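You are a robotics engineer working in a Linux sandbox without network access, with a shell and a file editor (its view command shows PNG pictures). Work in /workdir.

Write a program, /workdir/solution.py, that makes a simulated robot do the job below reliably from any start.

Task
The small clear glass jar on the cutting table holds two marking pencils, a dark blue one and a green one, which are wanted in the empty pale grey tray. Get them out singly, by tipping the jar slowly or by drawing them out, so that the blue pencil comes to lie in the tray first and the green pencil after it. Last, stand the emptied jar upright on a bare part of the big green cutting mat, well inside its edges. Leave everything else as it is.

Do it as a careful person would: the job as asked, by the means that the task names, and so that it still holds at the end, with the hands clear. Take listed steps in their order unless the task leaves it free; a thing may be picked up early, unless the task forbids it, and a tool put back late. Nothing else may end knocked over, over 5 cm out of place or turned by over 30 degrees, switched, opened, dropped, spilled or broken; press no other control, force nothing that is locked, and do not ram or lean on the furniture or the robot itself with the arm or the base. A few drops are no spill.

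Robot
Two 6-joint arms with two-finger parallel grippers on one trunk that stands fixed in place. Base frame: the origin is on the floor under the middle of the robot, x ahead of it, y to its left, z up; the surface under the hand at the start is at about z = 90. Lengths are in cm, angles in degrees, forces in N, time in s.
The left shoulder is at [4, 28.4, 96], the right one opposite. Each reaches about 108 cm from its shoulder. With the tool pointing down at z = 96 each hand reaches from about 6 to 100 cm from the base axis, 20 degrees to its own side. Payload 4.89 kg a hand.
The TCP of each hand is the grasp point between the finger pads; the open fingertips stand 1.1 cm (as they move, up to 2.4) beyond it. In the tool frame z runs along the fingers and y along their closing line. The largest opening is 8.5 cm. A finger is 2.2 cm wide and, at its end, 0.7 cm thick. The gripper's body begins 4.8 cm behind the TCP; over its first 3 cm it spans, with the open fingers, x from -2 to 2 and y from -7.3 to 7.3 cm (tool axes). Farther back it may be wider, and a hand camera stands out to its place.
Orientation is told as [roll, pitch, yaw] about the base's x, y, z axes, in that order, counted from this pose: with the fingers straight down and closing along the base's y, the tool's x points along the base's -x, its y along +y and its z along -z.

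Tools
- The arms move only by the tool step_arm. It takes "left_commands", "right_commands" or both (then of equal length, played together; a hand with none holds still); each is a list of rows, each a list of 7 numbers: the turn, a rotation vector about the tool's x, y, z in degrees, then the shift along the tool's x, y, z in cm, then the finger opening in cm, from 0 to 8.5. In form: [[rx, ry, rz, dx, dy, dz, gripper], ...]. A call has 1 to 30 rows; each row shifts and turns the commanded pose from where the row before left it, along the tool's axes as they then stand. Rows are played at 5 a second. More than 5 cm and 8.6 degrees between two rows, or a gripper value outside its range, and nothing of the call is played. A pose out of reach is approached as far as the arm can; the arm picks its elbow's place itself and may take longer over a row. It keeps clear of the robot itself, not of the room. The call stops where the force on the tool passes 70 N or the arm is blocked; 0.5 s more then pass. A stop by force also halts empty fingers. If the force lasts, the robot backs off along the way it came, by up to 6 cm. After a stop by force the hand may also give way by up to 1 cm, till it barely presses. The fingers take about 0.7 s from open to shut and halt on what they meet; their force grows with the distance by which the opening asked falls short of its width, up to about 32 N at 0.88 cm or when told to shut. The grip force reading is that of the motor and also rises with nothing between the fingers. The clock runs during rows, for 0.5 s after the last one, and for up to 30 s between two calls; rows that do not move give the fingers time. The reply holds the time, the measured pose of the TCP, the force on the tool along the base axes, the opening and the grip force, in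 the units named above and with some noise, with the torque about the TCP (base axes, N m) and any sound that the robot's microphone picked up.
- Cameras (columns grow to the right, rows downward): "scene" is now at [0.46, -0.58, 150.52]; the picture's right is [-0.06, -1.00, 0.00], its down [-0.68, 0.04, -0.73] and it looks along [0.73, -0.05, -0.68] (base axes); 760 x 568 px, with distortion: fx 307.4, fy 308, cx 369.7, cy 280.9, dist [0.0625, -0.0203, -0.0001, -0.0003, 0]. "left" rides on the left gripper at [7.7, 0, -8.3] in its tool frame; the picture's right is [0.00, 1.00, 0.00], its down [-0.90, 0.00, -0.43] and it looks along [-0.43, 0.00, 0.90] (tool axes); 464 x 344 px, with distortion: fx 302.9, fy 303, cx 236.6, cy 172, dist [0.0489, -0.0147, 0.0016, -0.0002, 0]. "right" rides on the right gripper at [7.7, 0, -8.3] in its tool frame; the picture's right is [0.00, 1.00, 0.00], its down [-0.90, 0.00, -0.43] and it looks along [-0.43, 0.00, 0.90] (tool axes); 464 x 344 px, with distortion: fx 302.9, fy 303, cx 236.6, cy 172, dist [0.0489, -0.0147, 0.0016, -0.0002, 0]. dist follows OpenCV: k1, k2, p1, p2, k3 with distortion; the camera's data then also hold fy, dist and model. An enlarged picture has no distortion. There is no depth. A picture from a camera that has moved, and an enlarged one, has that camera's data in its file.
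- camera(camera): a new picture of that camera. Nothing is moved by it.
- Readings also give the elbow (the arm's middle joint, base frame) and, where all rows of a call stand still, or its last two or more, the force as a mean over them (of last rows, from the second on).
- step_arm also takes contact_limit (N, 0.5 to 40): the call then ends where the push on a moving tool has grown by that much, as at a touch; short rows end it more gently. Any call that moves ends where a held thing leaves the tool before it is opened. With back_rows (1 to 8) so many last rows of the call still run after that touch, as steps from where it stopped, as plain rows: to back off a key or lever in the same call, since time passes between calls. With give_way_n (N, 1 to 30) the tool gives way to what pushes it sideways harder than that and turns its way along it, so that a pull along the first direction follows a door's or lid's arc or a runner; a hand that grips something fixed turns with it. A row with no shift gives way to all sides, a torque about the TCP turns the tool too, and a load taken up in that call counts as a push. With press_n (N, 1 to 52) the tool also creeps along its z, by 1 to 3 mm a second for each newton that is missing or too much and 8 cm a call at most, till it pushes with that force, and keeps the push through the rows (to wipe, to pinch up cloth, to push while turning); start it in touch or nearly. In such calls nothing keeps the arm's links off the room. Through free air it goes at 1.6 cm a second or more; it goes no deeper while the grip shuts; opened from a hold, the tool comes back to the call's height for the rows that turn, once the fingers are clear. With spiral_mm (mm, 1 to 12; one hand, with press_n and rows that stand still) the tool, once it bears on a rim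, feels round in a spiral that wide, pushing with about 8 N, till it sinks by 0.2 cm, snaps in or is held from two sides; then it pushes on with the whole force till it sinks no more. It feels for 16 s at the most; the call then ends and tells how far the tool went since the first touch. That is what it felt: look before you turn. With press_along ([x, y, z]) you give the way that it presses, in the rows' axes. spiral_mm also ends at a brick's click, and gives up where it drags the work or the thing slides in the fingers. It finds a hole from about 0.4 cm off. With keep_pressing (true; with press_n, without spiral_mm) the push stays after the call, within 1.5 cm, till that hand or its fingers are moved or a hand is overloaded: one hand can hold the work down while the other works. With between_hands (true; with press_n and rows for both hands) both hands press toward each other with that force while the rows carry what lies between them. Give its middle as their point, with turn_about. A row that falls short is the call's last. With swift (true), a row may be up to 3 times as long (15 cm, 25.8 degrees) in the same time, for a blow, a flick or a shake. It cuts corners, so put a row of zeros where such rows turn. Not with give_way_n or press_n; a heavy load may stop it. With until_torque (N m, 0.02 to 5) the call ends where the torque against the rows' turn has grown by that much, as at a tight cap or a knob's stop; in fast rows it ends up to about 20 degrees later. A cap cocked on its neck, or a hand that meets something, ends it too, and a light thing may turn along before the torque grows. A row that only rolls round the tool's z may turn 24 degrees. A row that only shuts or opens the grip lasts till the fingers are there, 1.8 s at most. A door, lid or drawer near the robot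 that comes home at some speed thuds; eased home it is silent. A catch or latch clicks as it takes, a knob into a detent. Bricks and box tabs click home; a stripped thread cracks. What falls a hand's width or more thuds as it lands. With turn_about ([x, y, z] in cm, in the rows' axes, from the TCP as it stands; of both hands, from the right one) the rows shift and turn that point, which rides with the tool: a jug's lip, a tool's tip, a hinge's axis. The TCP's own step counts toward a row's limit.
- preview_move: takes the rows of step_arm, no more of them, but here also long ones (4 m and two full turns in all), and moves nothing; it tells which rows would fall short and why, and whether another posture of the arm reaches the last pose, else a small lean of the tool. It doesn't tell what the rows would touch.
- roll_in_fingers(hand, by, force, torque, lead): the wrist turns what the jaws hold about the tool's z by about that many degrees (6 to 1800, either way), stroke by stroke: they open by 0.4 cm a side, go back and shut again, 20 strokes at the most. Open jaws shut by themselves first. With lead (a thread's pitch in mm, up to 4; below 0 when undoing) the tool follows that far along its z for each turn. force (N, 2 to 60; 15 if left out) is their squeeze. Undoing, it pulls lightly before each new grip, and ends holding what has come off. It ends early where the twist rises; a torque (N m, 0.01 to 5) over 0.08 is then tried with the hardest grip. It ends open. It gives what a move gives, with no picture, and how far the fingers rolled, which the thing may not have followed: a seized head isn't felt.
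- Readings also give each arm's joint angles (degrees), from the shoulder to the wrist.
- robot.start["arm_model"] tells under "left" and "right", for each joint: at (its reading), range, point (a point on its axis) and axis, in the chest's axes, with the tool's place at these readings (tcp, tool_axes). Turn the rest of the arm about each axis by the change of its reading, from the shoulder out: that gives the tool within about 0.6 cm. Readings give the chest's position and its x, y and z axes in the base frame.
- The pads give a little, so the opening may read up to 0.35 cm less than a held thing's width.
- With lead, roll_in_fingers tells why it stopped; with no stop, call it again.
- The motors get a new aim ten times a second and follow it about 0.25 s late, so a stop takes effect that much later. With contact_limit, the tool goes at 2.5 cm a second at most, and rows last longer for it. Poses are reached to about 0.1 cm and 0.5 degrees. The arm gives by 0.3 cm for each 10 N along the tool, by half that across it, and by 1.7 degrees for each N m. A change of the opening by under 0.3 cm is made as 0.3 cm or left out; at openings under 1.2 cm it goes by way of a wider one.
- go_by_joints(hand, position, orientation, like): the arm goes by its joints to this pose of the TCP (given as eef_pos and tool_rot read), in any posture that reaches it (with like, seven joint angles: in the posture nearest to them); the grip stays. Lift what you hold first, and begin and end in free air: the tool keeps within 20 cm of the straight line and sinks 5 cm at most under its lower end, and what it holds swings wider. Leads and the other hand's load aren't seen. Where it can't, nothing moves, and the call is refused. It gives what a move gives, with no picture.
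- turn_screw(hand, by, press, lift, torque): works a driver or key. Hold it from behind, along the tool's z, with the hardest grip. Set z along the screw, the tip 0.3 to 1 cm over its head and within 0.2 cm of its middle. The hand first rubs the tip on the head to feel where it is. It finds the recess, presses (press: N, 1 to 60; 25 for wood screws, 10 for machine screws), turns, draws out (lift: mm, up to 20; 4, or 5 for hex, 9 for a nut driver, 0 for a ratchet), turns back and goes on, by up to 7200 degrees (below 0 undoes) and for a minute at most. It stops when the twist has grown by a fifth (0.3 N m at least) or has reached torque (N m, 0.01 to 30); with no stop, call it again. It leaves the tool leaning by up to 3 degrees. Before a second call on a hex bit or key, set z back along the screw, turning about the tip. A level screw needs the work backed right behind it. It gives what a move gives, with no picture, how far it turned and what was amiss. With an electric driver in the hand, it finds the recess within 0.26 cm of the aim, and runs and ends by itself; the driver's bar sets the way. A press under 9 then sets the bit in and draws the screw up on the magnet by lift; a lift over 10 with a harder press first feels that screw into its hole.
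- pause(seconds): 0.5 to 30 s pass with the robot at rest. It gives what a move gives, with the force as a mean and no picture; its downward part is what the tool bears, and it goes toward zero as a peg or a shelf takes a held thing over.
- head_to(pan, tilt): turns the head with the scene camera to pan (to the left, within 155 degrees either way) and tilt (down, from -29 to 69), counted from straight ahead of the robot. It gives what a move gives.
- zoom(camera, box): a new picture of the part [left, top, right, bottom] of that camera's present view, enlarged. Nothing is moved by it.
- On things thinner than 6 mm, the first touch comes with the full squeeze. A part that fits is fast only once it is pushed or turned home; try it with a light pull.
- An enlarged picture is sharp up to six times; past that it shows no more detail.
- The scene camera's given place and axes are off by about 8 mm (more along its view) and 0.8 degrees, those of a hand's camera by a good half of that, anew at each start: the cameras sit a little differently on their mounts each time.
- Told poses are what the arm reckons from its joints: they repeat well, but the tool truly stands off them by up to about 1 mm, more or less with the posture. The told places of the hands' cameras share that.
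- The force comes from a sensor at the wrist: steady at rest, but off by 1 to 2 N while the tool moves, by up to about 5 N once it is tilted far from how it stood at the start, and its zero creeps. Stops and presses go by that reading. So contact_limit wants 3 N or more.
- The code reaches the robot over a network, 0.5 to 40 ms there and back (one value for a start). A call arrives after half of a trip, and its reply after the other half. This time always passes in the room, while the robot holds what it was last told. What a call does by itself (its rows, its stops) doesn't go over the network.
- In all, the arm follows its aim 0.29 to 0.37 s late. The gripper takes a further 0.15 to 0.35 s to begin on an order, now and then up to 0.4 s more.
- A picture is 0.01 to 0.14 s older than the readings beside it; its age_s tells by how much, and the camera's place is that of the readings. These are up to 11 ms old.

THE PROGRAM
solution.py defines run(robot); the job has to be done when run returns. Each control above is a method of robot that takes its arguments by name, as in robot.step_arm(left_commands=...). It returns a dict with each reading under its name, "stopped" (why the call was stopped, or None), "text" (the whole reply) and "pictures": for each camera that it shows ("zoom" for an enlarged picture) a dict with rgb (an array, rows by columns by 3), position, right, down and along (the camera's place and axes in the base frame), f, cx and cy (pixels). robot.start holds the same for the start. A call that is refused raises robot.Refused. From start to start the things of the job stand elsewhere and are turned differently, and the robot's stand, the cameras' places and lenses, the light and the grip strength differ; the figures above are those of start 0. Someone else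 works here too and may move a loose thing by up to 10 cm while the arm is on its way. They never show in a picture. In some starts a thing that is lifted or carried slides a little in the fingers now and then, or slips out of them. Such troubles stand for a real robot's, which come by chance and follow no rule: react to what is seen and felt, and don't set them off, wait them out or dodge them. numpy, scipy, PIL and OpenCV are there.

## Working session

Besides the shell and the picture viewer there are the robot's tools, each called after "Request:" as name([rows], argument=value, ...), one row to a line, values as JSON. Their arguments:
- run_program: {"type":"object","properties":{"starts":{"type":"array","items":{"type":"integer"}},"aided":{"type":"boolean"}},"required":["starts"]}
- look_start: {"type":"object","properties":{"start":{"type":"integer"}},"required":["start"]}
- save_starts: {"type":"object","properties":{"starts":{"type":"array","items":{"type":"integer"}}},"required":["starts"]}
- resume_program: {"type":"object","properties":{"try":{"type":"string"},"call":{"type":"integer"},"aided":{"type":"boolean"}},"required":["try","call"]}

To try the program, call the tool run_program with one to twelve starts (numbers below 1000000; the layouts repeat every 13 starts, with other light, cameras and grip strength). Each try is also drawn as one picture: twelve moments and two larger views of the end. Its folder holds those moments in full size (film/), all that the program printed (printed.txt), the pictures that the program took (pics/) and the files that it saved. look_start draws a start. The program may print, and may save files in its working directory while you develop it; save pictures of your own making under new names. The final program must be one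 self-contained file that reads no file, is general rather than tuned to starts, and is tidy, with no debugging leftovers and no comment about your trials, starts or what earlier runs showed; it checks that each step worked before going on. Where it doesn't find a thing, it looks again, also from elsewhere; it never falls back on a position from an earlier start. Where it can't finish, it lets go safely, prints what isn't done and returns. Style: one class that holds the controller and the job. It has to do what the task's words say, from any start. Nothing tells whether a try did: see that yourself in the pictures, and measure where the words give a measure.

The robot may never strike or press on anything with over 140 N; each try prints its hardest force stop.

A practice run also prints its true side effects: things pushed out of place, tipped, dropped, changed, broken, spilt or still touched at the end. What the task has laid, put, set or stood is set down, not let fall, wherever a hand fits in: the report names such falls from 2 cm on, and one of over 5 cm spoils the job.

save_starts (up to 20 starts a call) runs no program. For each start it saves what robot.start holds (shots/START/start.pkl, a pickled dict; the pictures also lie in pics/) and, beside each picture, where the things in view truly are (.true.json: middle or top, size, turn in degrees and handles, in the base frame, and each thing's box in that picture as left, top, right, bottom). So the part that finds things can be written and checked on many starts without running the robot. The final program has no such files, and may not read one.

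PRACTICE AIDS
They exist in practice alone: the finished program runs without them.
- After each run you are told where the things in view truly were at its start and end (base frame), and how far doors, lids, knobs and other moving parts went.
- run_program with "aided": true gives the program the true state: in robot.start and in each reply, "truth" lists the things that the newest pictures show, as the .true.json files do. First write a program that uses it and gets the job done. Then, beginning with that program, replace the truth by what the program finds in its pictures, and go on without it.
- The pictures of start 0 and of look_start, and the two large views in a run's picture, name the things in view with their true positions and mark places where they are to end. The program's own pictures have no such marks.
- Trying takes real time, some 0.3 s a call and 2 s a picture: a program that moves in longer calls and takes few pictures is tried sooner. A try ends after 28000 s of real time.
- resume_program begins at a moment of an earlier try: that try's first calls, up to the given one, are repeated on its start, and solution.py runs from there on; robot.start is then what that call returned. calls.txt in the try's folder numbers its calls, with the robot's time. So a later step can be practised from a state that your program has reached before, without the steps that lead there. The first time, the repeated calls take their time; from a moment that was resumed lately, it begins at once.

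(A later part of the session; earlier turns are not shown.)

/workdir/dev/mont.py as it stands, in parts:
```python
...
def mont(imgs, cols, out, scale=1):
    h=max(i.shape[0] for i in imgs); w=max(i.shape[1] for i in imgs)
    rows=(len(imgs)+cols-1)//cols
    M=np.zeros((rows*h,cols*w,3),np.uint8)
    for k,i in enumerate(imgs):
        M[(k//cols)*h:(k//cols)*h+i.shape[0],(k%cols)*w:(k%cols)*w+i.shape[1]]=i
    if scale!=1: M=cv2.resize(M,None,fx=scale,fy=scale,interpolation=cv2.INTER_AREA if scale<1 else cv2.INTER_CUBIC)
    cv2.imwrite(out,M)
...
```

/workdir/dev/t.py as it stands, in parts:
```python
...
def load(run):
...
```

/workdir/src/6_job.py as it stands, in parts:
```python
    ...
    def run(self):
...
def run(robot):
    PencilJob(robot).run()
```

```bash
cd /workdir && sed -n 330,700p solution.py
```

```text
                         [(-1.1, pad, tip - 3.8), (1.1, pad + 1.3, tip - 1.3)],
                         [(-1.4, pad, tip - 5.8), (1.4, pad + 3.3, tip - 3.8)],
                         [(-1.4, pad, tip - 7.3), (1.4, min(pad + 4.2, 7.4), tip - 5.8)],
                         [(-2.0, 0, -7.8), (2.0, min(pad + 5.5, 7.4), -4.8)],
                         [(-4.0, 0, -24.0), (4.0, 7.0, -7.8)],
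                         [(0, 0, -11.5), (10.0, 2.3, -6.0)]])

    def clearance(self, pose, opening, balls):
        """The least gap between balls (rows of centre and radius) and the hand with the room between its jaws."""
        local = (balls[:, :3] - pose[0]) @ pose[1]
        boxes = self.hand_boxes(opening)
        boxes[:, 0, 1] = -boxes[:, 1, 1]
        gaps = np.maximum(boxes[:, None, 0] - local, local - boxes[:, None, 1]).max(axis=-1)
        return (gaps - balls[:, 3]).min()

    # ---------------------------------------------------------------- pictures

    def as_view(self, camera, picture):
        """A picture without distortion, with its camera's corrected place and the part that shows the room."""
        rgb, f = picture["rgb"], picture["f"]
        clear = np.ones(rgb.shape[:2], np.uint8)
        if "dist" in picture:
            lens = np.array([[f, 0, picture["cx"]], [0, picture["fy"], picture["cy"]], [0, 0, 1]])
            ideal = np.array([[f, 0, picture["cx"]], [0, f, picture["cy"]], [0, 0, 1]])
            maps = cv2.initUndistortRectifyMap(lens, np.array(picture["dist"]), None, ideal,
                                               rgb.shape[1::-1], cv2.CV_32FC1)
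            rgb = cv2.remap(rgb, *maps, cv2.INTER_LINEAR, borderMode=cv2.BORDER_REPLICATE)
            clear = cv2.remap(clear, *maps, cv2.INTER_NEAREST)
        axes = np.array([picture["right"], picture["down"], picture["along"]])
        red, green, blue = np.log(cv2.GaussianBlur(rgb.astype(np.float32), (0, 0), 0.8) + 8).transpose(2, 0, 1)
        view = Record(rgb=rgb, red=red, green=green, blue=blue, clear=clear, f=f, axes=axes,
                      centre=np.array([picture["cx"], picture["cy"]]),
                      place=picture["position"] + self.mount_error.get(camera, np.zeros(3)) @ axes)
        if camera in SIDES:
            place, tool = self.pose(camera)
            for box in self.hand_boxes(self.width(camera))[:5]:
                for mirror in ([1, 1, 1], [1, -1, 1]):
                    self.paint(view, clear, (lattice(*box.T).reshape(-1, 3) * mirror) @ tool.T + place, 0)
        return view

    def look(self, hand):
        return self.as_view(hand, self.robot.camera(camera=hand)["pictures"][hand])

    def look_from_head(self, place, reach):
        """An enlarged picture from the head of all within reach of a place."""
        picture = self.robot.start["pictures"]["scene"]
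        sight = place - picture["position"]
        self.state = self.robot.head_to(pan=float(heading(sight)),
                                        tilt=min(69.0, float(heading([apart(sight, 0), -sight[2]]))))
        middle = np.array(picture["rgb"].shape[1::-1]) / 2
        half = middle * min(1, picture["f"] * reach / np.linalg.norm(sight) / middle[1])
        box = np.r_[middle - half, middle + half].astype(int).tolist()
        return self.as_view("scene", self.robot.zoom(camera="scene", box=box)["pictures"]["zoom"])

    def look_around(self, hand, place, distance=33.0, tilt=10.0):
        """Views of a place from up to three sides, with the open hand."""
        self.rise(hand)
        self.jaws(hand, OPEN)
        eye = distance * CAMERA_VIEW + CAMERA_ON_TOOL
        tools = [facing(yaw, tilt) for yaw in range(0, 360, 10)]
        lookouts, views = [(at_height(place, TABLE + 4) - tool @ eye, tool) for tool in tools], []
        while len(views) < 3:
            if not self.travel(hand, [[pose] for pose in sorted(lookouts, key=lambda pose: self.effort(hand, pose))]):
                break
            views.append(self.look(hand))
            lookouts = [pose for pose in lookouts if abs(pose[1][:, 1] @ self.pose(hand)[1][:, 1]) < 0.7]
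        return views

    def calibrate(self, hand):
        """Finds how a hand's camera sits on its mount, from views in which the table is behind the pads."""
        for place in ([68, -3], [60, -12], [74, 6]):
            views = self.look_around(hand, place)
            if len(views) > 1:
                shift, match = self.fit_mount(hand, views)
                if match > 0.5:
                    self.mount_error[hand] = shift
                    return
        raise RuntimeError(f"the {hand} camera doesn't show its fingers")

    @staticmethod
    def project(view, points):
        local = (points - view.place) @ view.axes.T
        return view.centre + view.f * local[..., :2] / np.maximum(local[..., 2:], 0.1)

    @staticmethod
    def scale(view, point):
        """Pixels per cm at a point."""
        return view.f / max((point - view.place) @ view.axes[2], 5.0)

    def paint(self, view, image, points, value):
        """Fills the part of an image that the hull of these points covers."""
        cv2.fillConvexPoly(image, cv2.convexHull(self.project(view, points).astype(np.int32)), value)

    def read(self, view, image, points):
        """An image's values where these points show in it; NaN where they are out of sight."""
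        pixels = np.moveaxis(self.project(view, points), -1, 0)[::-1]
        return ndimage.map_coordinates(np.where(view.clear > 0, image, np.nan), pixels, order=1, cval=np.nan)

    @staticmethod
    def mean_seen(values, least=0.5):
        """The mean along the last axis of what is in sight; it sinks where less than a share least is."""
        return np.nansum(values, axis=-1) / np.maximum((~np.isnan(values)).sum(axis=-1), least * values.shape[-1])

    def fit_mount(self, hand, views):
        """A hand camera's shift on its mount, from the dark outline of the open pads: shift and match."""
        view, (place, tool) = views[-1], self.pose(hand)
        light = np.mean([np.maximum(v.red, v.green) for v in views], axis=0)
        edges = np.array([[(-1.2, 0, -1.5), (-1.2, 0, 0.4)], [(-0.7, 0, 0.95), (0.5, 0, 0.95)],
                          [(1.0, 0.15, 0.95), (1.0, 0.55, 0.95)], [(1.0, 0.7, 0.65), (1.0, 0.7, 0.15)]])
        edges += [0, self.width(hand) / 2, 0]
        edges = np.concatenate([edges, edges[:, ::-1] * [1, -1, 1]])
        points = np.linspace(edges[:, 0], edges[:, 1], 10, axis=1) @ tool.T + place

        def contrast(shifts, gap):
            pixels = self.project(view, points - (shifts @ view.axes)[:, None, None])
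            outward = gap * unit(pixels[..., -1:, :] - pixels[..., :1, :])[..., ::-1] * [1, -1]
            outside, inside = (ndimage.map_coordinates(light, np.moveaxis(p, -1, 0)[::-1], order=1, mode="nearest")
                               for p in (pixels + outward, pixels - outward))
            return np.tanh(outside - inside).mean(axis=(1, 2))

        rough, match = best_fit(lambda s: contrast(s, 4), np.zeros(3), [1.5, 1.5, 2.4], [0.12, 0.12, 0.3], 2)
        return best_fit(lambda s: contrast(s, 1.2), rough, [0.2, 0.2, 0.4], [0.04, 0.04, 0.08], 3)[0], match

    # ---------------------------------------------------------------- the tray in pictures

    @staticmethod
    def greyness(view):
        return (ramp(view.blue - view.red, -0.75, -0.45) * ramp(view.blue - view.red, 0.45, 0.25)
                * ramp(np.abs(view.green - view.red), 0.3, 0.2) * ramp(view.green, 3.4, 3.8))

    @staticmethod
    def tray_outline(rows, inset, viewpoint=None):
        """Points round the rim for rows (x, y, yaw); from a viewpoint, walls that face it count from their foot."""
        long, short = np.linspace(-15.5, 15.5, 14), np.linspace(-6.5, 6.5, 9)
        half = TRAY_HALF - inset
        local = np.array([(u, side * half[1], 0, side) for side in (-1, 1) for u in long]
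                         + [(side * half[0], v, side, 0) for side in (-1, 1) for v in short])
        axes = np.stack([level(rows[:, 2]), level(rows[:, 2] + 90)], axis=1)
        points = (rows * [1, 1, 0] + [0, 0, TABLE + TRAY_HEIGHT])[:, None] + local[:, :2] @ axes
        if viewpoint is not None:
            points[..., 2] -= TRAY_HEIGHT * (((viewpoint - points) * (local[:, 2:] @ axes)).sum(axis=-1) > 0)
        return points

    def fit_tray(self, views, near, span):
        """The tray within span of a place: a grey box whose pale rim stands out. None if it isn't there."""
        greys = [self.greyness(view) for view in views]

        def grey_box(rows):
            total = 0
            for view, grey in zip(views, greys):
                inside = np.concatenate([self.tray_outline(rows, 1.2), self.tray_outline(rows, 4.5)[:, ::2]], axis=1)
                total += self.mean_seen(self.read(view, grey, inside) - 0.5)
                total -= self.mean_seen(self.read(view, grey, self.tray_outline(rows, -1.2, view.place)) - 0.5)
            return total / len(views)

        def edges(rows):
            total = 0
            for view, grey in zip(views, greys):
                rim, beside = (self.read(view, view.blue, self.tray_outline(rows, inset)) for inset in (0.17, -0.3))
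                within, beyond = (self.read(view, grey, self.tray_outline(rows, inset, view.place))
                                  for inset in (0.45, -0.45))
                total += np.nan_to_num((within - beyond) * (1 + 0.5 * np.tanh(2 * (rim - beside)))).mean(axis=-1)
            return total / len(views)

        rough, fill = best_fit(grey_box, [near[0], near[1], 0], [span, span, 90], [1.5, 1.5, 7.5], 2)
        frame = np.array([level(rough[2]), level(rough[2] + 90), UP])
        change, match = best_fit(lambda rows: edges(rough + rows @ frame), np.zeros(3), [8, 2.4, 6], [0.4, 0.3, 1.5], 3)
        x, y, yaw = rough + change @ frame
        if fill < 0.5 or match < 0.35:
            return None
        return Record(centre=np.array([x, y, TABLE + TRAY_WALL]), yaw=yaw)

    # ---------------------------------------------------------------- the jar in pictures

    def glassiness(self, view, near):
        """Thin lines that are darker and greyer than their surroundings, as glass is where it is seen edge-on."""
        size = int(1.1 * self.scale(view, near)) * 2 + 1
        around = np.log(cv2.medianBlur(view.rgb, size).astype(np.float32) + 8).transpose(2, 0, 1)
        darker = np.maximum(around[0], around[1]) - np.maximum(view.red, view.green)
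        greyer = np.ptp(around, axis=0) - np.ptp([view.red, view.green, view.blue], axis=0)
        return ramp(darker + 0.7 * np.minimum(greyer, 2 * darker + 0.1), 0.03, 0.3)

    @staticmethod
    def jar_outline(bases, axes, inset, viewpoint):
        """Points on the silhouettes of jars, that far inside them: ten each at the front, back, left and right."""
        offset = viewpoint - bases
        height = (offset * axes).sum(axis=1, keepdims=True)
        aside = offset - height * axes + 1e-6
        limit = np.arccos(np.minimum(JAR_RADIUS / np.linalg.norm(aside, axis=1, keepdims=True), 1))
        arc, flank = np.linspace(-54, 54, 10), np.r_[np.linspace(66, 114, 5), np.full(5, 90)]
        ring = np.radians(np.r_[arc, 180 - arc, flank, -flank])
        wall = np.r_[np.zeros(20), np.tile(np.r_[np.zeros(5), np.linspace(1.2, JAR_SHOULDER - 0.8, 5)], 2)]
        at_top = (np.cos(ring) < np.cos(limit)) == (height > JAR_HEIGHT / 2)
        angles = np.where(wall > 0, np.sign(ring) * limit, ring)[..., None]
        heights = np.where(wall > 0, wall, np.where(at_top, JAR_SHOULDER, 0.6))[..., None]
        outward = np.cos(angles) * unit(aside)[:, None] + np.sin(angles) * np.cross(axes, unit(aside))[:, None]
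        points = bases[:, None] + heights * axes[:, None] + JAR_RADIUS * outward
        sight = unit(points - viewpoint)
        return points - inset * unit(outward - (outward * sight).sum(axis=-1, keepdims=True) * sight)

    @staticmethod
    def jar_flanks(bases, axes, inset, viewpoint):
        """Points on the two sides of jars, ten each on the body and the neck; a lying jar shows little else."""
        offset = viewpoint - bases
        aside = offset - (offset * axes).sum(axis=1, keepdims=True) * axes + 1e-6
        cosine = np.minimum(JAR_RADIUS / np.linalg.norm(aside, axis=1, keepdims=True), 1)
        toward, across = cosine * unit(aside), np.sqrt(1 - cosine ** 2) * np.cross(axes, unit(aside))
        heights = np.linspace([0.6, JAR_SHOULDER + 0.5], [JAR_SHOULDER - 0.5, JAR_HEIGHT - 0.2], 10).T.reshape(-1, 1)
        radii = np.where(heights < JAR_SHOULDER, JAR_RADIUS, JAR_NECK) - inset
        spine = bases[:, None] + heights * axes[:, None]
        return np.concatenate([spine + radii * (toward + side * across)[:, None] for side in (1, -1)], axis=1)

    def jar_match(self, views, glass, bases, axes):
        """How well jars with these bases and axes fit the views; all four parts of the silhouette must show."""
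        outline, total = self.jar_outline if axes[0, 2] > 0.7 else self.jar_flanks, 0
        for view, lines in zip(views, glass):
            outside, edge, band = (self.read(view, lines, outline(bases, axes, inset, view.place))
                                   for inset in (-0.3, 0.1, 0.25))
            parts = self.mean_seen(np.clip(2.5 * ((edge + band) / 2 - outside), -1, 1).reshape(-1, 4, 10))
            total += np.sqrt(np.maximum(parts, 0)).mean(axis=1)
        return (total / len(views)) ** 2

    def fit_jar(self, views, near, span, axis=UP):
        """The jar within span of a place, with this axis unless several views show a lean; None if there is none."""
        glass = [self.glassiness(view, at_height(near, TABLE + 4)) for view in views]

        def resting(rows):
            """Bases and axes for rows of the middle's x and y, a rise over the table and two leans from the axis."""
            axes = unit(np.c_[rows[:, 3:], np.ones(len(rows))]) @ swing(UP, axis).T
            heights = TABLE + JAR_HEIGHT / 2 * np.abs(axes[:, 2]) + JAR_RADIUS * apart(axes, 0)
            return rows[:, :3] + heights[:, None] * UP - axes * JAR_HEIGHT / 2, axes

        def score(rows):
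            return self.jar_match(views, glass, *resting(rows))

        x, y = near[:2] + axis[:2] * JAR_HEIGHT / 2
        row, match = best_fit(score, [x, y, 0, 0, 0], [span, span, 0, 0, 0], [0.25, 0.25, 0, 0, 0], 3)
        if len(views) > 1:
            leaning, better = best_fit(score, row, [0.5, 0.5, 0.3, 0.24, 0.24], [0.25, 0.25, 0.3, 0.08, 0.08], 3)
            row, match = leaning if better > match + 0.13 else row, better
        (base,), (direction,) = resting(row[None])
        return Record(base=base, axis=direction, match=match) if match > (0.34 if len(views) > 1 else 0.2) else None

    def fit_fallen_jar(self, views, near):
        """The jar lying on its side near a place, and not across the tray's rim; None if it isn't there."""
        rim = self.tray_balls()[:, :3]
        fits = [self.fit_jar(views, near, 10, level(yaw)) for yaw in range(0, 360, 10)]
        return max((jar for jar in fits if jar and jar.match > 0.42
                    and apart(rim, jar.base + jar.axis * JAR_HEIGHT / 2).min() > JAR_NECK),
                   key=lambda jar: jar.match, default=None)

    # ---------------------------------------------------------------- the pencils in pictures

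    def pencil_paint(self, view, colour, near):
        """How much each pixel looks like part of a narrow thing in a pencil's colour."""
        warmth = view.red - view.green
        if colour == "blue":
            tint = view.blue - np.maximum(view.red, view.green)
            allowed = ramp(view.blue - view.green + 0.3 * (4.4 - view.green), -0.25, -0.05) * ramp(warmth, 0.6, 0.45)
            allowed *= ramp(view.blue, 3.2, 3.5)
        else:
            tint = 2 * view.green - view.red - view.blue
            allowed = ramp(view.blue - view.green, -0.35, -0.5) * ramp(warmth, -0.6, -0.45)
        narrow = cv2.morphologyEx(tint, cv2.MORPH_TOPHAT, np.ones((int(2.4 * self.scale(view, near)),) * 2))
        return ramp(narrow, 0.08, 0.35) * allowed

    def pencil_match(self, views, paints, middles, axes, least=0.8):
        """How well painted shafts with these middles and axes fit the views, if a share least is in sight."""
        shafts = middles[:, None] + np.linspace(-0.475, 0.475, 16)[:, None] * PENCIL_SHAFT * axes[:, None]
        total = 0
        for view, paint in zip(views, paints):
            side = unit(np.cross(axes, middles - view.place))[:, None]
            left, right, off_left, off_right = (self.read(view, paint, shafts + gap * side)
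                                                for gap in (-0.3, 0.3, -0.95, 0.95))
            total += self.mean_seen((left + right) / 2 - 0.45 * np.nan_to_num(off_left + off_right), least)
        return total / len(views)

    @staticmethod
    def grounded(points, axes):
        """Middles and axes of the shafts on these lines that have their lower end on the table or in the jar."""
        axes = axes * np.copysign(1, axes[:, 2:])
        slope = axes[:, 2:]
        rise = TABLE + 0.7 + slope * PENCIL_SHAFT / 2 - points[:, 2:]
        slid, dropped = axes * rise / np.maximum(slope, 0.3), UP * (rise - rise.clip(-0.8, 0.1))
        return points + np.where(slope > 0.3, slid, dropped), axes

    def fit_pencils(self, views, colour, near, span):
        """The best lying, leaning and standing fits of a pencil of this colour within span of a place."""
        paints = [self.pencil_paint(view, colour, at_height(near, TABLE + 6)) for view in views]
        across = np.arange(-span, span, 0.4)
        cells = lattice(near[0] + across, near[1] + across, TABLE + np.arange(0.6, 14, 0.4)).reshape(-1, 3)
        votes = np.sort([np.nan_to_num(self.read(v, paint, cells)) for v, paint in zip(views, paints)], axis=0)
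        votes = votes[:-1].mean(axis=0) ** 4 + 1e-12
        ends = cells[self.random.choice(len(cells), (2, 10000), p=votes / votes.sum())]
        middles, axes = self.grounded(ends.mean(axis=0), unit(ends[1] - ends[0] + 1e-6))
        matches, kinds = self.pencil_match(views, paints, middles, axes), np.digitize(axes[:, 2], [0.2, 0.8])

        def refined(middle, axis):
            side = unit(np.cross(axis, views[0].place - middle))
            frame = np.array([axis, side, np.cross(axis, side)])

            def shaft(rows):
                return self.grounded(middle + rows[:, :3] @ frame, unit(axis + rows[:, 3:] @ frame[1:]))

            row, match = best_fit(lambda rows: self.pencil_match(views, paints, *shaft(rows)), np.zeros(5),
                                  [2.4, 0.3, 0.3, 0.06, 0.06], [0.6, 0.3, 0.3, 0.06, 0.06])
            (centre,), (direction,) = shaft(row[None])
            return Record(colour=colour, middle=centre, axis=direction, steep=direction[2] > 0.6, match=match)

        best = {np.where(kinds == kind, matches, -1).argmax() for kind in range(3)}
        return [refined(middles[i], axes[i]) for i in best if matches[i] > 0.3]

    def pencil_offset(self, hand, pencil):
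        """How far along the closing line a near hand sees a pencil off its supposed place; NaN if unseen."""
        view, shifts = self.look(hand), np.arange(-1.2, 1.21, 0.04)
        middles = pencil.middle + shifts[:, None] * self.pose(hand)[1][:, 1]
        matches = self.pencil_match([view], [self.pencil_paint(view, pencil.colour, pencil.middle)],
                                    middles, np.broadcast_to(pencil.axis, middles.shape), 0.4)
        return shifts[matches > 0.8 * matches.max()].mean() if matches.max() > 0.3 else np.nan

    # ---------------------------------------------------------------- maps of the table

    def greenness(self, view):
        """For each cell of the table, how deep a green it shows, without the mat's printed lines."""
        return ndimage.median_filter(np.nan_to_num(self.read(view, view.green - view.red, GRID)), 5)

    def mat_cells(self, view):
        """The cells within the outline of the largest green area."""
        green = cv2.morphologyEx((self.greenness(view) > 0.35).astype(np.uint8), cv2.MORPH_CLOSE, disc(3 / CELL))
        outlines = cv2.findContours(green, cv2.RETR_EXTERNAL, cv2.CHAIN_APPROX_SIMPLE)[0]
        mat = np.zeros_like(green)
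        if outlines:
            cv2.fillConvexPoly(mat, cv2.convexHull(max(outlines, key=cv2.contourArea)), 1)
        return mat > 0

    def align(self, view, views):
        """Shifts the head's view so that it shows the mat where the more exact hand views do."""
        cells = GRID[::2, ::2][ndimage.binary_dilation(self.mat_cells(view)[::2, ::2], iterations=5)]
        target = np.fmax.reduce([self.read(v, ramp(v.green - v.red, 0, 0.3), cells) for v in views])
        green = ramp(view.green - view.red, 0, 0.3)

        def agreement(shifts):
            seen = self.read(view, green, cells + (shifts @ np.eye(2, 3))[:, None])
            return self.mean_seen(0.5 - np.abs(seen - target), 0.01)

        view.place = view.place - best_fit(agreement, [0, 0], [4, 4], [1, 1], 3)[0] @ np.eye(2, 3)

    def room_on_mat(self, view):
        """For each cell, how far bare mat reaches round it; the edges count as nearer than they are.

        Clear plastic on the mat shows as a paler green, and so does the jar, which is left out."""
        mat, green = self.mat_cells(view), self.greenness(view)
        glass = np.zeros(view.clear.shape)
        self.paint(view, glass, self.jar_outline(self.jar.base[None], self.jar.axis[None], -1.5, view.place)[0], 1)
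        pale = np.where(self.read(view, glass, GRID) > 0.5, 0.15, 0.82 * np.median(green[green > 0.35]))
        return CELL * np.minimum(ndimage.distance_transform_edt(mat & (green > pale)),
                                 0.6 * ndimage.distance_transform_edt(mat))

    def flat_ground(self, views):
        """For each view, the cells where it shows bare wood or mat, or a pattern on which all the views agree."""
        red, green, blue = np.stack([[self.read(v, plane, GRID) for plane in (v.red, v.green, v.blue)]
                                     for v in views], axis=1)
        warm, yellow, seen = red - green, green - blue, ~np.isnan(green)
        wood, mat = (warm > 0.15) & (warm < 0.65) & (yellow > 0.4), (warm < -0.3) & (yellow > 0.25)
        differ = sum(np.fmax.reduce(tint) - np.fmin.reduce(tint) for tint in (warm, yellow)) > 0.5
        doubtful = ndimage.binary_opening(differ, np.ones((4, 4))) | (seen.sum(axis=0) < 3)
        flat = ~ndimage.binary_dilation(doubtful, disc(3 / CELL))
        return (wood | mat) & (green > 3.9) | flat & seen

    def heights(self, views):
        """For each cell, the least height at which some view shows flat ground behind it."""
```

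```bash
cd /workdir && sed -n 700,1048p solution.py
```

```text
        """For each cell, the least height at which some view shows flat ground behind it."""
        heights, taken = np.zeros(GRID.shape[:2]), apart(GRID, self.jar.base) > JAR_RADIUS + 1
        grounds = [ndimage.binary_erosion(ground) for ground in self.flat_ground(views)]
        for height in np.arange(0.5, 14, 0.5):
            heights[taken] = height
            for view, ground in zip(views, grounds):
                stretch = (view.place[2] - MAT_TOP) / (view.place[2] - MAT_TOP - height)
                behind = view.place + (GRID[taken] - view.place) * stretch
                taken[taken] = ~ground[cell_of(behind)]
        return ndimage.median_filter(heights, 3)
    # ---------------------------------------------------------------- finding things

    def note_tray(self, tray):
        """Notes where the tray is now; a pencil that lies in it has gone along."""
        for pencil in filter(self.lies_in_tray, self.pencils.values()):
            turn = spin(UP, wrapped(tray.yaw - self.tray.yaw, 180))
            pencil.middle, pencil.axis = tray.centre + turn @ (pencil.middle - self.tray.centre), turn @ pencil.axis
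        self.tray = tray

    def find_tray(self):
        for place in PATCHES:
            tray = self.fit_tray([self.look_from_head(place, 42)], place, 32)
            if tray:
                self.note_tray(tray)
                return
        raise RuntimeError("the tray isn't to be seen")

    def find_jar(self, hand, may_lie=False):
        """Looks for the jar where it was last, then wherever the head sees its like. Returns the close views.

        A jar that may have fallen over is also looked for round about its last place."""
        def places():
            if self.jar:
                yield self.jar.base
            if may_lie:
                yield from self.jar.base + 15 * level(np.arange(0, 360, 60))
            for patch in PATCHES:
                self.park(hand)
                jar = self.fit_jar([self.look_from_head(patch, 28)], patch, 26)
                if jar:
                    yield jar.base

        for place in places():
            views = self.look_around(hand, place)
            jar = len(views) > 1 and (self.fit_jar(views, place, 12) or may_lie and self.fit_fallen_jar(views, place))
            if jar:
                self.jar = jar
                return views
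        raise RuntimeError("the jar isn't to be seen")

    def see_pencil(self, views, colour, place):
        """The pencil of this colour that the views show near a place, if any; a jar round it is noted.

        A fit has to be the better, the less likely its place is: in the jar or the tray, lying, or propped up."""
        rated = []
        for pencil in self.fit_pencils(views, colour, place, 16):
            jar = pencil.steep and self.fit_jar(views, pencil.middle - pencil.axis * PENCIL_SHAFT / 2, JAR_RADIUS)
            needed = 0.55 if jar or self.lies_in_tray(pencil) else 0.73 if pencil.axis[2] < 0.2 else 0.78
            rated.append((pencil.match - needed, pencil, jar))
        lead, pencil, jar = max(rated, key=lambda rating: rating[0], default=(0, None, None))
        if lead <= 0:
            return None
        self.jar = jar or self.jar
        return pencil

    def find_pencil(self, hand, colour, last):
        """Looks for a pencil at its last place, in the jar and the tray, and then round about.

        The tray and the other pencil are noted as well where they are near it."""
        around = [last + distance * level(yaw) for distance in (20, 40) for yaw in range(0, 360, 1200 // distance)]
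        looked = []
        for place in [last, self.jar.base, self.tray.centre, *around]:
            if any(apart(place, other) < 6 for other in looked):
                continue
            looked.append(place)
            views = self.look_around(hand, place)
            if len(views) < 2:
                continue
            if apart(place, self.tray.centre) < 15:
                self.note_tray(self.fit_tray(views, self.tray.centre, 12) or self.tray)
            pencil = self.see_pencil(views, colour, place)
            if pencil:
                other = self.see_pencil(views, "green" if colour == "blue" else "blue", pencil.middle)
                for seen in (pencil, other):
                    if seen and apart(seen.middle, pencil.middle) < 10:
                        self.pencils[seen.colour] = seen
                return pencil
        raise RuntimeError(f"the {colour} pencil isn't to be seen")

    def find_mat(self):
        """A view of the whole mat from the head."""
        for place in PATCHES:
            mat = self.mat_cells(self.look_from_head(place, 50))
            if mat.sum() * CELL ** 2 > 1000:
                return self.look_from_head(GRID[mat].mean(axis=0), 32)
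        raise RuntimeError("the mat isn't to be seen")

    # ---------------------------------------------------------------- what is in the way, as balls

    @staticmethod
    def as_balls(points, radius):
        points = points.reshape(-1, 3)
        return np.c_[points, np.full(len(points), radius)]

    def pencil_balls(self, pencil):
        return self.as_balls(pencil.middle + np.arange(-6.4, 7.5, 0.4)[:, None] * pencil.axis, PENCIL_RADIUS)

    def jar_balls(self):
        ring = level(np.arange(0, 360, 10))
        walls = [(JAR_RADIUS - 0.3) * ring + height * UP for height in (2, 4.5, JAR_SHOULDER, JAR_HEIGHT - 0.3)]
        return self.as_balls(self.jar.base + np.array(walls), 0.3)

    def tray_balls(self):
        corners = np.array([(1, 1), (-1, 1), (-1, -1), (1, -1), (1, 1)]) * (TRAY_HALF - TRAY_WALL)
        rim = np.linspace(corners[:-1], corners[1:], 40) @ level(self.tray.yaw + np.array([0, 90]))
        tops = [at_height(self.tray.centre, TABLE + height) for height in (2, 4, TRAY_HEIGHT - 0.2)]
        return self.as_balls(np.array([rim + top for top in tops]), 0.2)

    def other_pencil_balls(self, colour):
        return [self.pencil_balls(pencil) for pencil in self.pencils.values() if pencil.colour != colour]

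    # ---------------------------------------------------------------- the pencils

    def lies_in_tray(self, pencil):
        ends = pencil.middle + np.outer([-0.5, 0.5], PENCIL_SHAFT * pencil.axis) - self.tray.centre
        within = np.abs(ends @ level(self.tray.yaw + np.array([0, 90])).T) < TRAY_HALF
        return within.all() and ends[:, 2].max() < 3.2

    def pencil_plans(self, hand, pencil):
        """Ways to take a pencil, the clearest first: a standing one aslant by its top, a lying one from above."""
        if pencil.steep:
            tools = [swing(UP, pencil.axis) @ facing(yaw, DRAW_TILT) for yaw in range(0, 360, 6)]
            depth, spots, draw = 1.4, (5.05, 5.5), 12 * pencil.axis
        else:
            yaw, slope = heading(pencil.axis), np.degrees(np.arcsin(pencil.axis[2]))
            tools = [facing(yaw, slope), facing(yaw + 180, -slope)]
            depth, spots, draw = 1.7, (0, -2, 2, -4, 4), 8 * UP
        balls = np.concatenate([self.jar_balls(), self.tray_balls(), *self.other_pencil_balls(pencil.colour)])

        def cost(grip):
            return (0.05 * np.linalg.norm(grip[0] - pencil.middle) + 0.001 * self.effort(hand, grip)
                    - min(self.clearance(grip, AJAR, balls), 0.9))

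        for place, tool in sorted(((pencil.middle + spot * pencil.axis - depth * tool[:, 2], tool)
                                   for spot in spots for tool in tools if tool[2, 2] < -0.35), key=cost):
            before = place - 7 * tool[:, 2]
            beside = before + 5 * tool[:, 1] + 4 * UP
            above, raised = at_height(beside, max(beside[2], SAFE_HEIGHT)), at_height(place + draw, CARRY_HEIGHT)
            yield [(point, tool) for point in (above, beside, before, place, place + draw, raised)]

    def take_pencil(self, hand, pencil):
        """Checks on the way in that the pencil is where it was seen, grips it and draws it clear."""
        plan = self.travel(hand, self.pencil_plans(hand, pencil))
        if not plan:
            return False
        self.jaws(hand, AJAR)
        aside, ahead = [self.pencil_offset(hand, pencil) if self.move(hand, pose, step=2.5) else np.nan
                        for pose in plan[1:3]]
        if not (abs(ahead) < 0.8 and abs(aside - ahead) < 0.4):
            return False
        tool = plan[0][1]
        pencil.middle = pencil.middle + ahead * tool[:, 1]
        before, grip, *out = [(place + ahead * tool[:, 1], tool) for place, _ in plan[2:]]
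        if not self.move(hand, before, step=1.5) or self.lower(hand, grip) > 0.9:
            return False
        if self.state["stopped"]:
            self.move(hand, (self.pose(hand)[0] - 0.25 * tool[:, 2], tool), step=0.3)
        return (abs(self.pencil_offset(hand, pencil)) < 0.7 and self.grip(hand, 2 * PENCIL_RADIUS)
                and self.move(hand, *out, step=2) and self.holds(hand))

    def laying_poses(self, hand, pencil):
        """Poses that hold the gripped pencil level over the tray's floor, off the walls and the other pencil."""
        gripped = self.taken_at[hand]
        middle, axis = (pencil.middle - gripped[0]) @ gripped[1], pencil.axis @ gripped[1]
        fingertip = lattice(*self.hand_boxes(AJAR)[0].T).reshape(-1, 3)
        walls, others = self.tray_balls(), self.other_pencil_balls(pencil.colour)
        rated = []
        for yaw in (self.tray.yaw, self.tray.yaw + 180):
            tool = facing(yaw, LAY_TILT if pencil.steep else 0)
            height = self.tray.centre[2] + 0.35 - (fingertip @ tool[2]).min()
            for along, across in lattice(np.arange(-7.0, 3.0), [-1.0, 1.0]).reshape(-1, 2):
                centre = self.tray.centre + along * level(yaw) + across * level(yaw + 90)
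                pose = at_height(centre - tool @ middle, height), tool
                shaft = centre + np.linspace(-7, 7, 29)[:, None] * (tool @ axis)
                gaps = [0.7, self.clearance(pose, AJAR, walls) + 0.4]
                for other in others:
                    gaps += [self.clearance(pose, AJAR, other),
                             np.linalg.norm(shaft[:, None] - other[:, :3], axis=-1).min() - 2 * PENCIL_RADIUS]
                rated.append((0.02 * abs(along + 5.5) + 0.001 * self.effort(hand, pose) - min(gaps), pose))
        return [pose for _, pose in sorted(rated, key=lambda pair: pair[0])]

    def lay_pencil(self, hand, pencil):
        """Sees the tray from high up and again from near by, and if it has stayed put, lays the pencil in it."""
        def plans(height):
            for place, tool in self.laying_poses(hand, pencil):
                looking = facing(heading(-tool[:, 0]), LAY_TILT)
                yield [(at_height(self.tray.centre + 3.5 * looking[:, 0], height), looking),
                       (at_height(place, TABLE + 12), tool), (place, tool)]

        near = False
        for _ in range(2 * ATTEMPTS):
            plan = self.travel(hand, plans(TABLE + 17 if near else CARRY_HEIGHT), step=3)
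            if not plan or not self.holds(hand):
                return
            before, tray = self.tray, self.fit_tray([self.look(hand)], self.tray.centre, 12)
            if tray:
                self.note_tray(tray)
            elif not near:
                self.park(hand)
                self.find_tray()
            stayed = tray and apart(tray.centre, before.centre) < 0.8 and abs(wrapped(tray.yaw - before.yaw, 180)) < 3
            if near and stayed and self.move(hand, plan[1], step=2) and self.lower(hand, plan[2]) < 2:
                self.release(hand)
            if not self.holds(hand):
                return
            near = bool(tray) and not near

    def move_pencil(self, hand, colour):
        last = self.jar.base
        for attempts_left in range(ATTEMPTS, -1, -1):
            pencil = self.find_pencil(hand, colour, last)
            if self.lies_in_tray(pencil):
                return
            if attempts_left and self.take_pencil(hand, pencil):
                self.lay_pencil(hand, pencil)
            last = pencil.middle if self.holds(hand) else self.pose(hand)[0]
            self.let_go(hand)
        raise RuntimeError(f"the {colour} pencil didn't get into the tray")

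    # ---------------------------------------------------------------- the jar

    def plan_carry(self, spot, heights):
        """The lowest way for the jar to a spot, with one bend at most: the bend's place and the height to clear."""
        heights[cell_of(self.tray_balls())] = TRAY_HEIGHT + 1
        tops = cv2.dilate(heights, disc((JAR_RADIUS + 1.6) / CELL))
        aside = np.cross(UP, unit(spot - self.jar.base))

        def passed(bend):
            return tops[cell_of(np.r_[np.linspace(self.jar.base, bend, 40), np.linspace(bend, spot, 40)])]

        bends = [(self.jar.base + spot) / 2 + offset * aside for offset in (0, -2, 2, -4, 4, -7, 7, -10, 10)]
        bend = min(bends, key=lambda bend: passed(bend).max() + passed(bend).mean())
        return bend, passed(bend).max() + 0.4

    def jar_plans(self, spot, course, hurdle):
        """Ways to take the jar and put it on a spot that leave the hand room to rise from it.

        A standing jar is taken from above, best clear of the tray and with the jaws across the course.
        A fallen one is first laid on the spot, its mouth toward the robot: on the plain mat its two ends are
        easily told apart. There it is taken slanting in over its mouth and turned up."""
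        base, axis, walls = self.jar.base, self.jar.axis, self.tray_balls()
        upright = swing(axis, UP)
        if axis[2] > 0.7:
            place = base + JAR_GRIP * axis
            yaws = sorted(course + np.arange(-180, 180, 15), key=lambda yaw: abs(yaw - course) / 200
                          + abs(wrapped(yaw - course, 180)) / 100
                          - min(self.clearance((place, upright.T @ facing(yaw)), OPEN, walls), 2))
            ways = [(upright.T @ facing(yaw), upright) for yaw in yaws]
        else:
            place, yaw = base + JAR_HEIGHT / 2 * axis + 0.6 * UP, heading(-axis)
            angles = sorted(range(-180, 180, 20), key=abs) if apart(place, spot) < JAR_HEIGHT else []
            ways = [(facing(yaw, 35), spin(UP, angle) @ upright) for angle in angles]
            ways += [(facing(yaw + angle), spin(UP, -yaw)) for angle in (0, 180)]
        for tool, turn in ways:
            stood = spot + turn @ (place - base) + JAR_RADIUS * apart(turn @ axis, 0) * UP
            yield [(at_height(place, SAFE_HEIGHT), tool), (place - 7 * tool[:, 2], tool), (place, tool),
                   (stood + max(hurdle, JAR_HEIGHT + 1) * UP, turn @ tool), (stood, turn @ tool)]

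    def take_jar(self, hand, grip):
        """Comes down on the jar, seeing twice that it is right between the jaws, and grips it."""
        (place, tool), axis = grip, self.jar.axis
        for distance, tolerance in ((7, 1.0), (4.5, 0.6)):
            if not self.move(hand, (place - distance * tool[:, 2], tool), step=2.5):
                return False
            jar = self.fit_jar([self.look(hand)], self.jar.base, 1.5, axis)
            if not jar:
                return False
            sideways = np.cross(axis, np.cross(jar.base - self.jar.base, axis))
            if np.linalg.norm(sideways) > tolerance:
                return False
            place, self.jar.base = place + sideways, self.jar.base + sideways
        return self.lower(hand, (place, tool)) < 0.6 and self.grip(hand, 2 * JAR_RADIUS - 0.2)

    def stand_jar(self, hand, goal, bend, hurdle):
        """Carries the held jar low over the table to a pose, in stages, and lowers it till it is borne.

        If the jaws have shut on its neck, it has slid down in them, and the hand allows for that."""
        (place, tool), (stood, upright) = self.taken_at[hand], goal
        for point in ((place + bend) / 2, bend, (bend + stood) / 2, stood):
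            slide = JAR_HEIGHT + 1.5 - JAR_GRIP if self.width(hand) < 2 * JAR_NECK + 0.2 else 0
            height = stood[2] + max(hurdle + slide, JAR_LIFT)
            arrived = self.move(hand, (at_height(place, height), tool), (at_height(point, height), upright), step=1.6)
            place, tool = self.pose(hand)
            if not (arrived and self.holds(hand)):
                break
        if self.holds(hand):
            self.lower(hand, (at_height(place, stood[2] - 0.8), tool))
        self.jar.base = at_height(place, TABLE)

    def move_jar(self, hand):
        carried = False
        for attempts_left in range(ATTEMPTS, -1, -1):
            views = self.find_jar(hand, may_lie=carried)
            self.park(hand)
            overview = self.find_mat()
            views += self.look_around(hand, (self.jar.base + GRID[self.mat_cells(overview)].mean(axis=0)) / 2, 44, 28)
            self.align(overview, views)
            room = self.room_on_mat(overview)
            if room[cell_of(self.jar.base)] > JAR_RADIUS + 1.5 and self.jar.axis[2] > 0.99:
                return
            room *= apart(GRID, self.arms[hand].point[0]) < REACH
            if room.max() < JAR_RADIUS + 1.5 or not attempts_left:
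                break
            spot = GRID.reshape(-1, 3)[room.argmax()]
            bend, hurdle = self.plan_carry(spot, self.heights(views))
            plan = self.travel(hand, self.jar_plans(spot, heading(bend - self.jar.base), hurdle))
            if plan and self.take_jar(hand, plan[2]):
                carried = True
                self.stand_jar(hand, plan[-1], bend, hurdle)
            self.release(hand)
        raise RuntimeError("the jar didn't get onto a bare part of the mat")

    # ---------------------------------------------------------------- the job

    def run(self):
        left_to_do = ["blue pencil into the tray", "green pencil into the tray", "jar onto the mat"]
        try:
            for hand in SIDES:
                self.park(hand)
            self.find_tray()
            hand, other = ("left", "right") if self.tray.centre[1] > 0 else ("right", "left")
            self.calibrate(hand)
            self.find_jar(hand)
            for colour in ("blue", "green"):
                self.move_pencil(hand, colour)
                left_to_do.pop(0)
            self.park(hand)
            self.calibrate(other)
            self.move_jar(other)
            left_to_do.pop(0)
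            self.park(other)
        except (RuntimeError, self.robot.Refused) as reason:
            print(f"Stopped: {reason}. Not done: {', '.join(left_to_do) or 'parking the hands'}.")
            for hand in SIDES:
                self.let_go(hand)


def run(robot):
    PencilJob(robot).run()
```

```bash
cd /workdir && ls runs/026_start165/pics/*.png | xargs -n1 basename | tr '\n' ' '; echo; ls runs/026_start165 runs/026_start165/film; echo; sed -n 150,165p runs/026_start165/calls.txt; echo ---163; grep -n -B3 -A3 pause runs/026_start163/calls.txt | cut -c1-80 | awk '{printf "%s | ", $0; if (NR%4==0) print ""}'; echo; cat dev/mont.py | head -40
```

```text
000_left.png 000_right.png 000_scene.png 007_zoom.png 011_left.png 014_left.png 018_left.png 023_zoom.png 027_left.png 030_left.png 034_left.png 037_left.png 041_left.png 044_left.png 051_left.png 053_left.png 058_left.png 064_left.png 068_left.png 080_left.png 083_left.png 087_left.png 090_left.png 094_left.png 097_left.png 103_left.png 105_left.png 110_left.png 116_left.png 119_left.png 130_left.png 133_left.png 137_left.png 143_right.png 146_right.png 149_right.png 152_right.png 156_right.png 159_right.png 164_zoom.png 166_zoom.png 169_right.png 172_right.png 176_right.png 180_right.png 182_right.png 194_right.png 198_right.png 201_right.png 205_right.png 208_right.png 211_right.png 215_right.png 218_right.png 221_right.png 225_right.png 228_right.png 231_right.png 236_zoom.png 238_zoom.png 241_right.png 244_right.png 248_right.png 253_right.png 255_right.png 272_right.png 276_right.png 279_right.png 284_zoom.png 286_zoom.png 289_right.png 292_right.png 295_right.png 301_right.png 303_right.png 320_right.png 323_right.png 326_right.png 331_zoom.png 333_zoom.png 336_right.png 339_right.png 342_right.png 346_right.png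 348_right.png 365_right.png 369_right.png 372_right.png 376_zoom.png 378_zoom.png 381_right.png 384_right.png 387_right.png 
runs/026_start165:
calls.txt
film
film.png
pics
printed.txt
solution.py

runs/026_start165/film:
00_0s.png
01_27s.png
02_58s.png
03_86s.png
04_115s.png
05_152s.png
06_188s.png
07_240s.png
08_327s.png
09_442s.png
10_553s.png
11_702s.png

150 241.1 s preview_move
151 243.6 s step_arm
152 245.7 s step_arm
153 245.7 s camera
154 247.0 s step_arm
155 247.1 s camera
156 249.1 s step_arm
157 252.2 s step_arm
158 254.4 s step_arm
159 257.6 s step_arm
160 259.2 s pause
161 260.9 s step_arm
162 263.2 s step_arm
163 265.3 s step_arm
164 265.3 s preview_move
165 267.0 s step_arm
---163
158-158 255.9 s step_arm | 159-159 257.9 s step_arm | 160-160 261.3 s step_arm | 161:161 262.8 s pause | 
162-162 264.3 s step_arm | 163-163 266.5 s step_arm | 164-164 268.4 s step_arm | -- | 
196-196 311.8 s step_arm | 197-197 314.1 s step_arm | 198-198 317.2 s step_arm | 199:199 318.7 s pause | 
200-200 320.4 s step_arm | 201-201 322.6 s step_arm | 202-202 324.6 s step_arm | -- | 
239-239 382.9 s step_arm | 240-240 385.1 s step_arm | 241-241 387.3 s step_arm | 242:242 388.8 s pause | 
243-243 390.5 s step_arm | 244-244 393.3 s step_arm | 245-245 393.3 s preview_move | 
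import cv2, numpy as np, sys
def mont(imgs, cols, out, scale=1):
    h=max(i.shape[0] for i in imgs); w=max(i.shape[1] for i in imgs)
    rows=(len(imgs)+cols-1)//cols
    M=np.zeros((rows*h,cols*w,3),np.uint8)
    for k,i in enumerate(imgs):
        M[(k//cols)*h:(k//cols)*h+i.shape[0],(k%cols)*w:(k%cols)*w+i.shape[1]]=i
    if scale!=1: M=cv2.resize(M,None,fx=scale,fy=scale,interpolation=cv2.INTER_AREA if scale<1 else cv2.INTER_CUBIC)
    cv2.imwrite(out,M)
if __name__=='__main__':
    mont([cv2.imread(f) for f in sys.argv[4:]],int(sys.argv[2]),sys.argv[1],float(sys.argv[3]))
```

View /workdir/runs/026_start163/film.png

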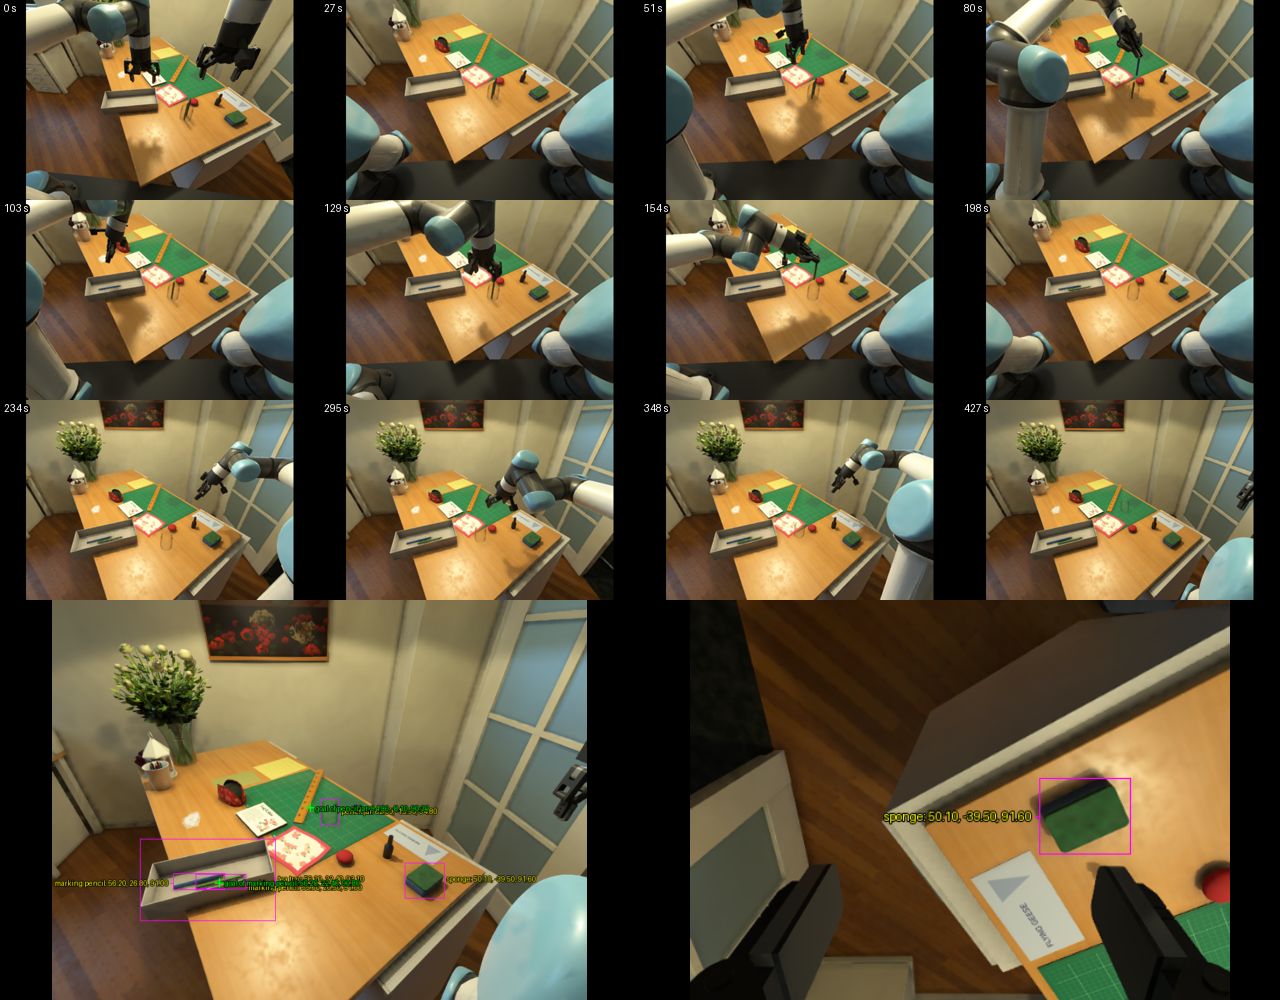

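```bash
cd /workdir/runs/026_start165/pics && python3 /workdir/dev/mont.py /workdir/dev/a.png 4 0.85 182_right.png 194_right.png 208_right.png 218_right.png 228_right.png 255_right.png 276_right.png 303_right.png 323_right.png 348_right.png 365_right.png 369_right.png && cd ../../026_start163/pics && ls *.png | tr '\n' ' ' | cut -c450-
```

```text
right.png 152_right.png 155_right.png 158_right.png 162_right.png 166_zoom.png 168_zoom.png 172_right.png 175_right.png 178_right.png 183_right.png 185_right.png 197_right.png 200_right.png 204_right.png 208_zoom.png 210_zoom.png 213_right.png 217_right.png 220_right.png 224_right.png 226_right.png 238_right.png 242_right.png 245_right.png 249_zoom.png 251_zoom.png 255_right.png 258_right.png 261_right.png 265_right.png 267_right.png 284_right.png 287_right.png 290_right.png 295_zoom.png 297_zoom.png 300_right.png 303_right.png 
```

View /workdir/dev/a.png

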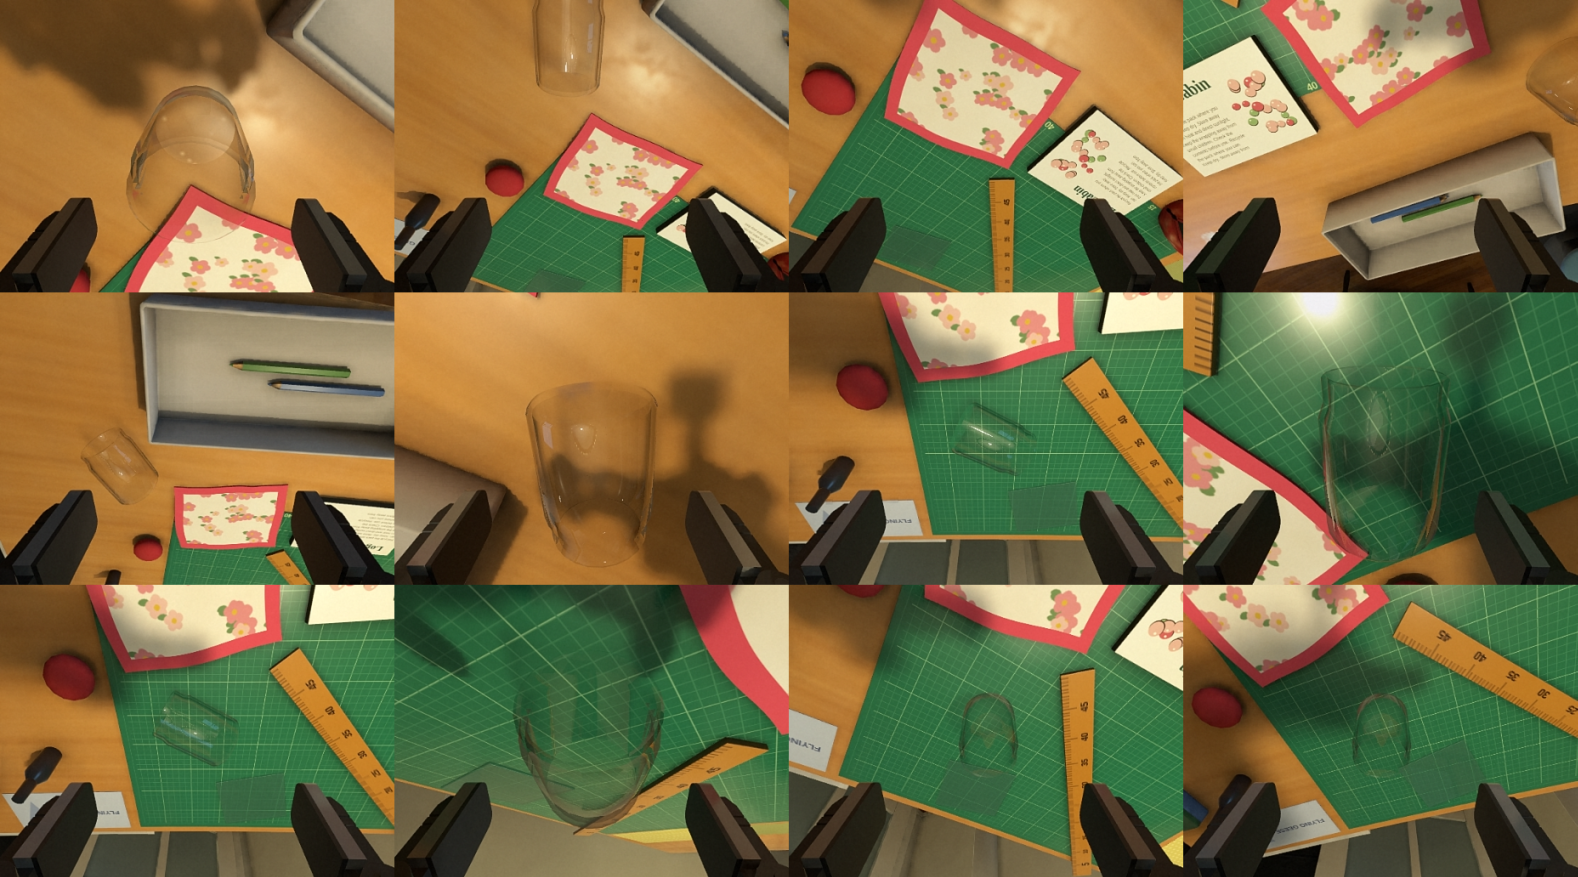

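```bash
cd /workdir && python3 - <<'E'
import cv2, numpy as np, json, sys
sys.path.insert(0,'dev')
from mont import mont
def crop(run,name,p,half=8.0):
    im=cv2.imread(f'runs/{run}/pics/{name}.png'); j=json.load(open(f'runs/{run}/pics/{name}.json'))
    ax=np.array([j['right'],j['down'],j['along']]); l=ax@(np.array(p)-j['position'])
    f=j.get('f',j.get('fx')); c=np.array([j['cx'],j['cy']])+f*l[:2]/l[2]; h=f*half/l[2]
    M=np.array([[200/h,0,200-c[0]*200/h],[0,200/h,200-c[1]*200/h]])
    o=cv2.warpAffine(im,M,(400,400),flags=cv2.INTER_CUBIC)
    cv2.putText(o,run[-3:]+' '+name,(5,18),0,0.6,(255,255,255),2); return o
ims=[crop('026_start165',n,[77.1,-15.7,94.8]) for n in ('378_zoom','381_right','384_right','387_right')]
ims+=[crop('026_start163',n,[82.3,-15.9,94.8]) for n in ('297_zoom','300_right','303_right')]
ims+=[crop('026_start165','348_right',[77.1,-15.7,94.8],7)]
mont(ims,4,'dev/a.png')
mont([cv2.imread(f'runs/026_start163/pics/{n}_right.png') for n in (185,197,200,226,238,242)],3,'dev/b.png',0.8)
E
grep -rn "136" runs/*start136*/printed.txt | head -3; ls -d runs/*136*
```

```text
runs/014_start136
runs/015_start136
runs/016_start136
runs/017_start136
runs/018_start136
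runs/019_start136
runs/020_start136
runs/021_start136
runs/022_start136
```

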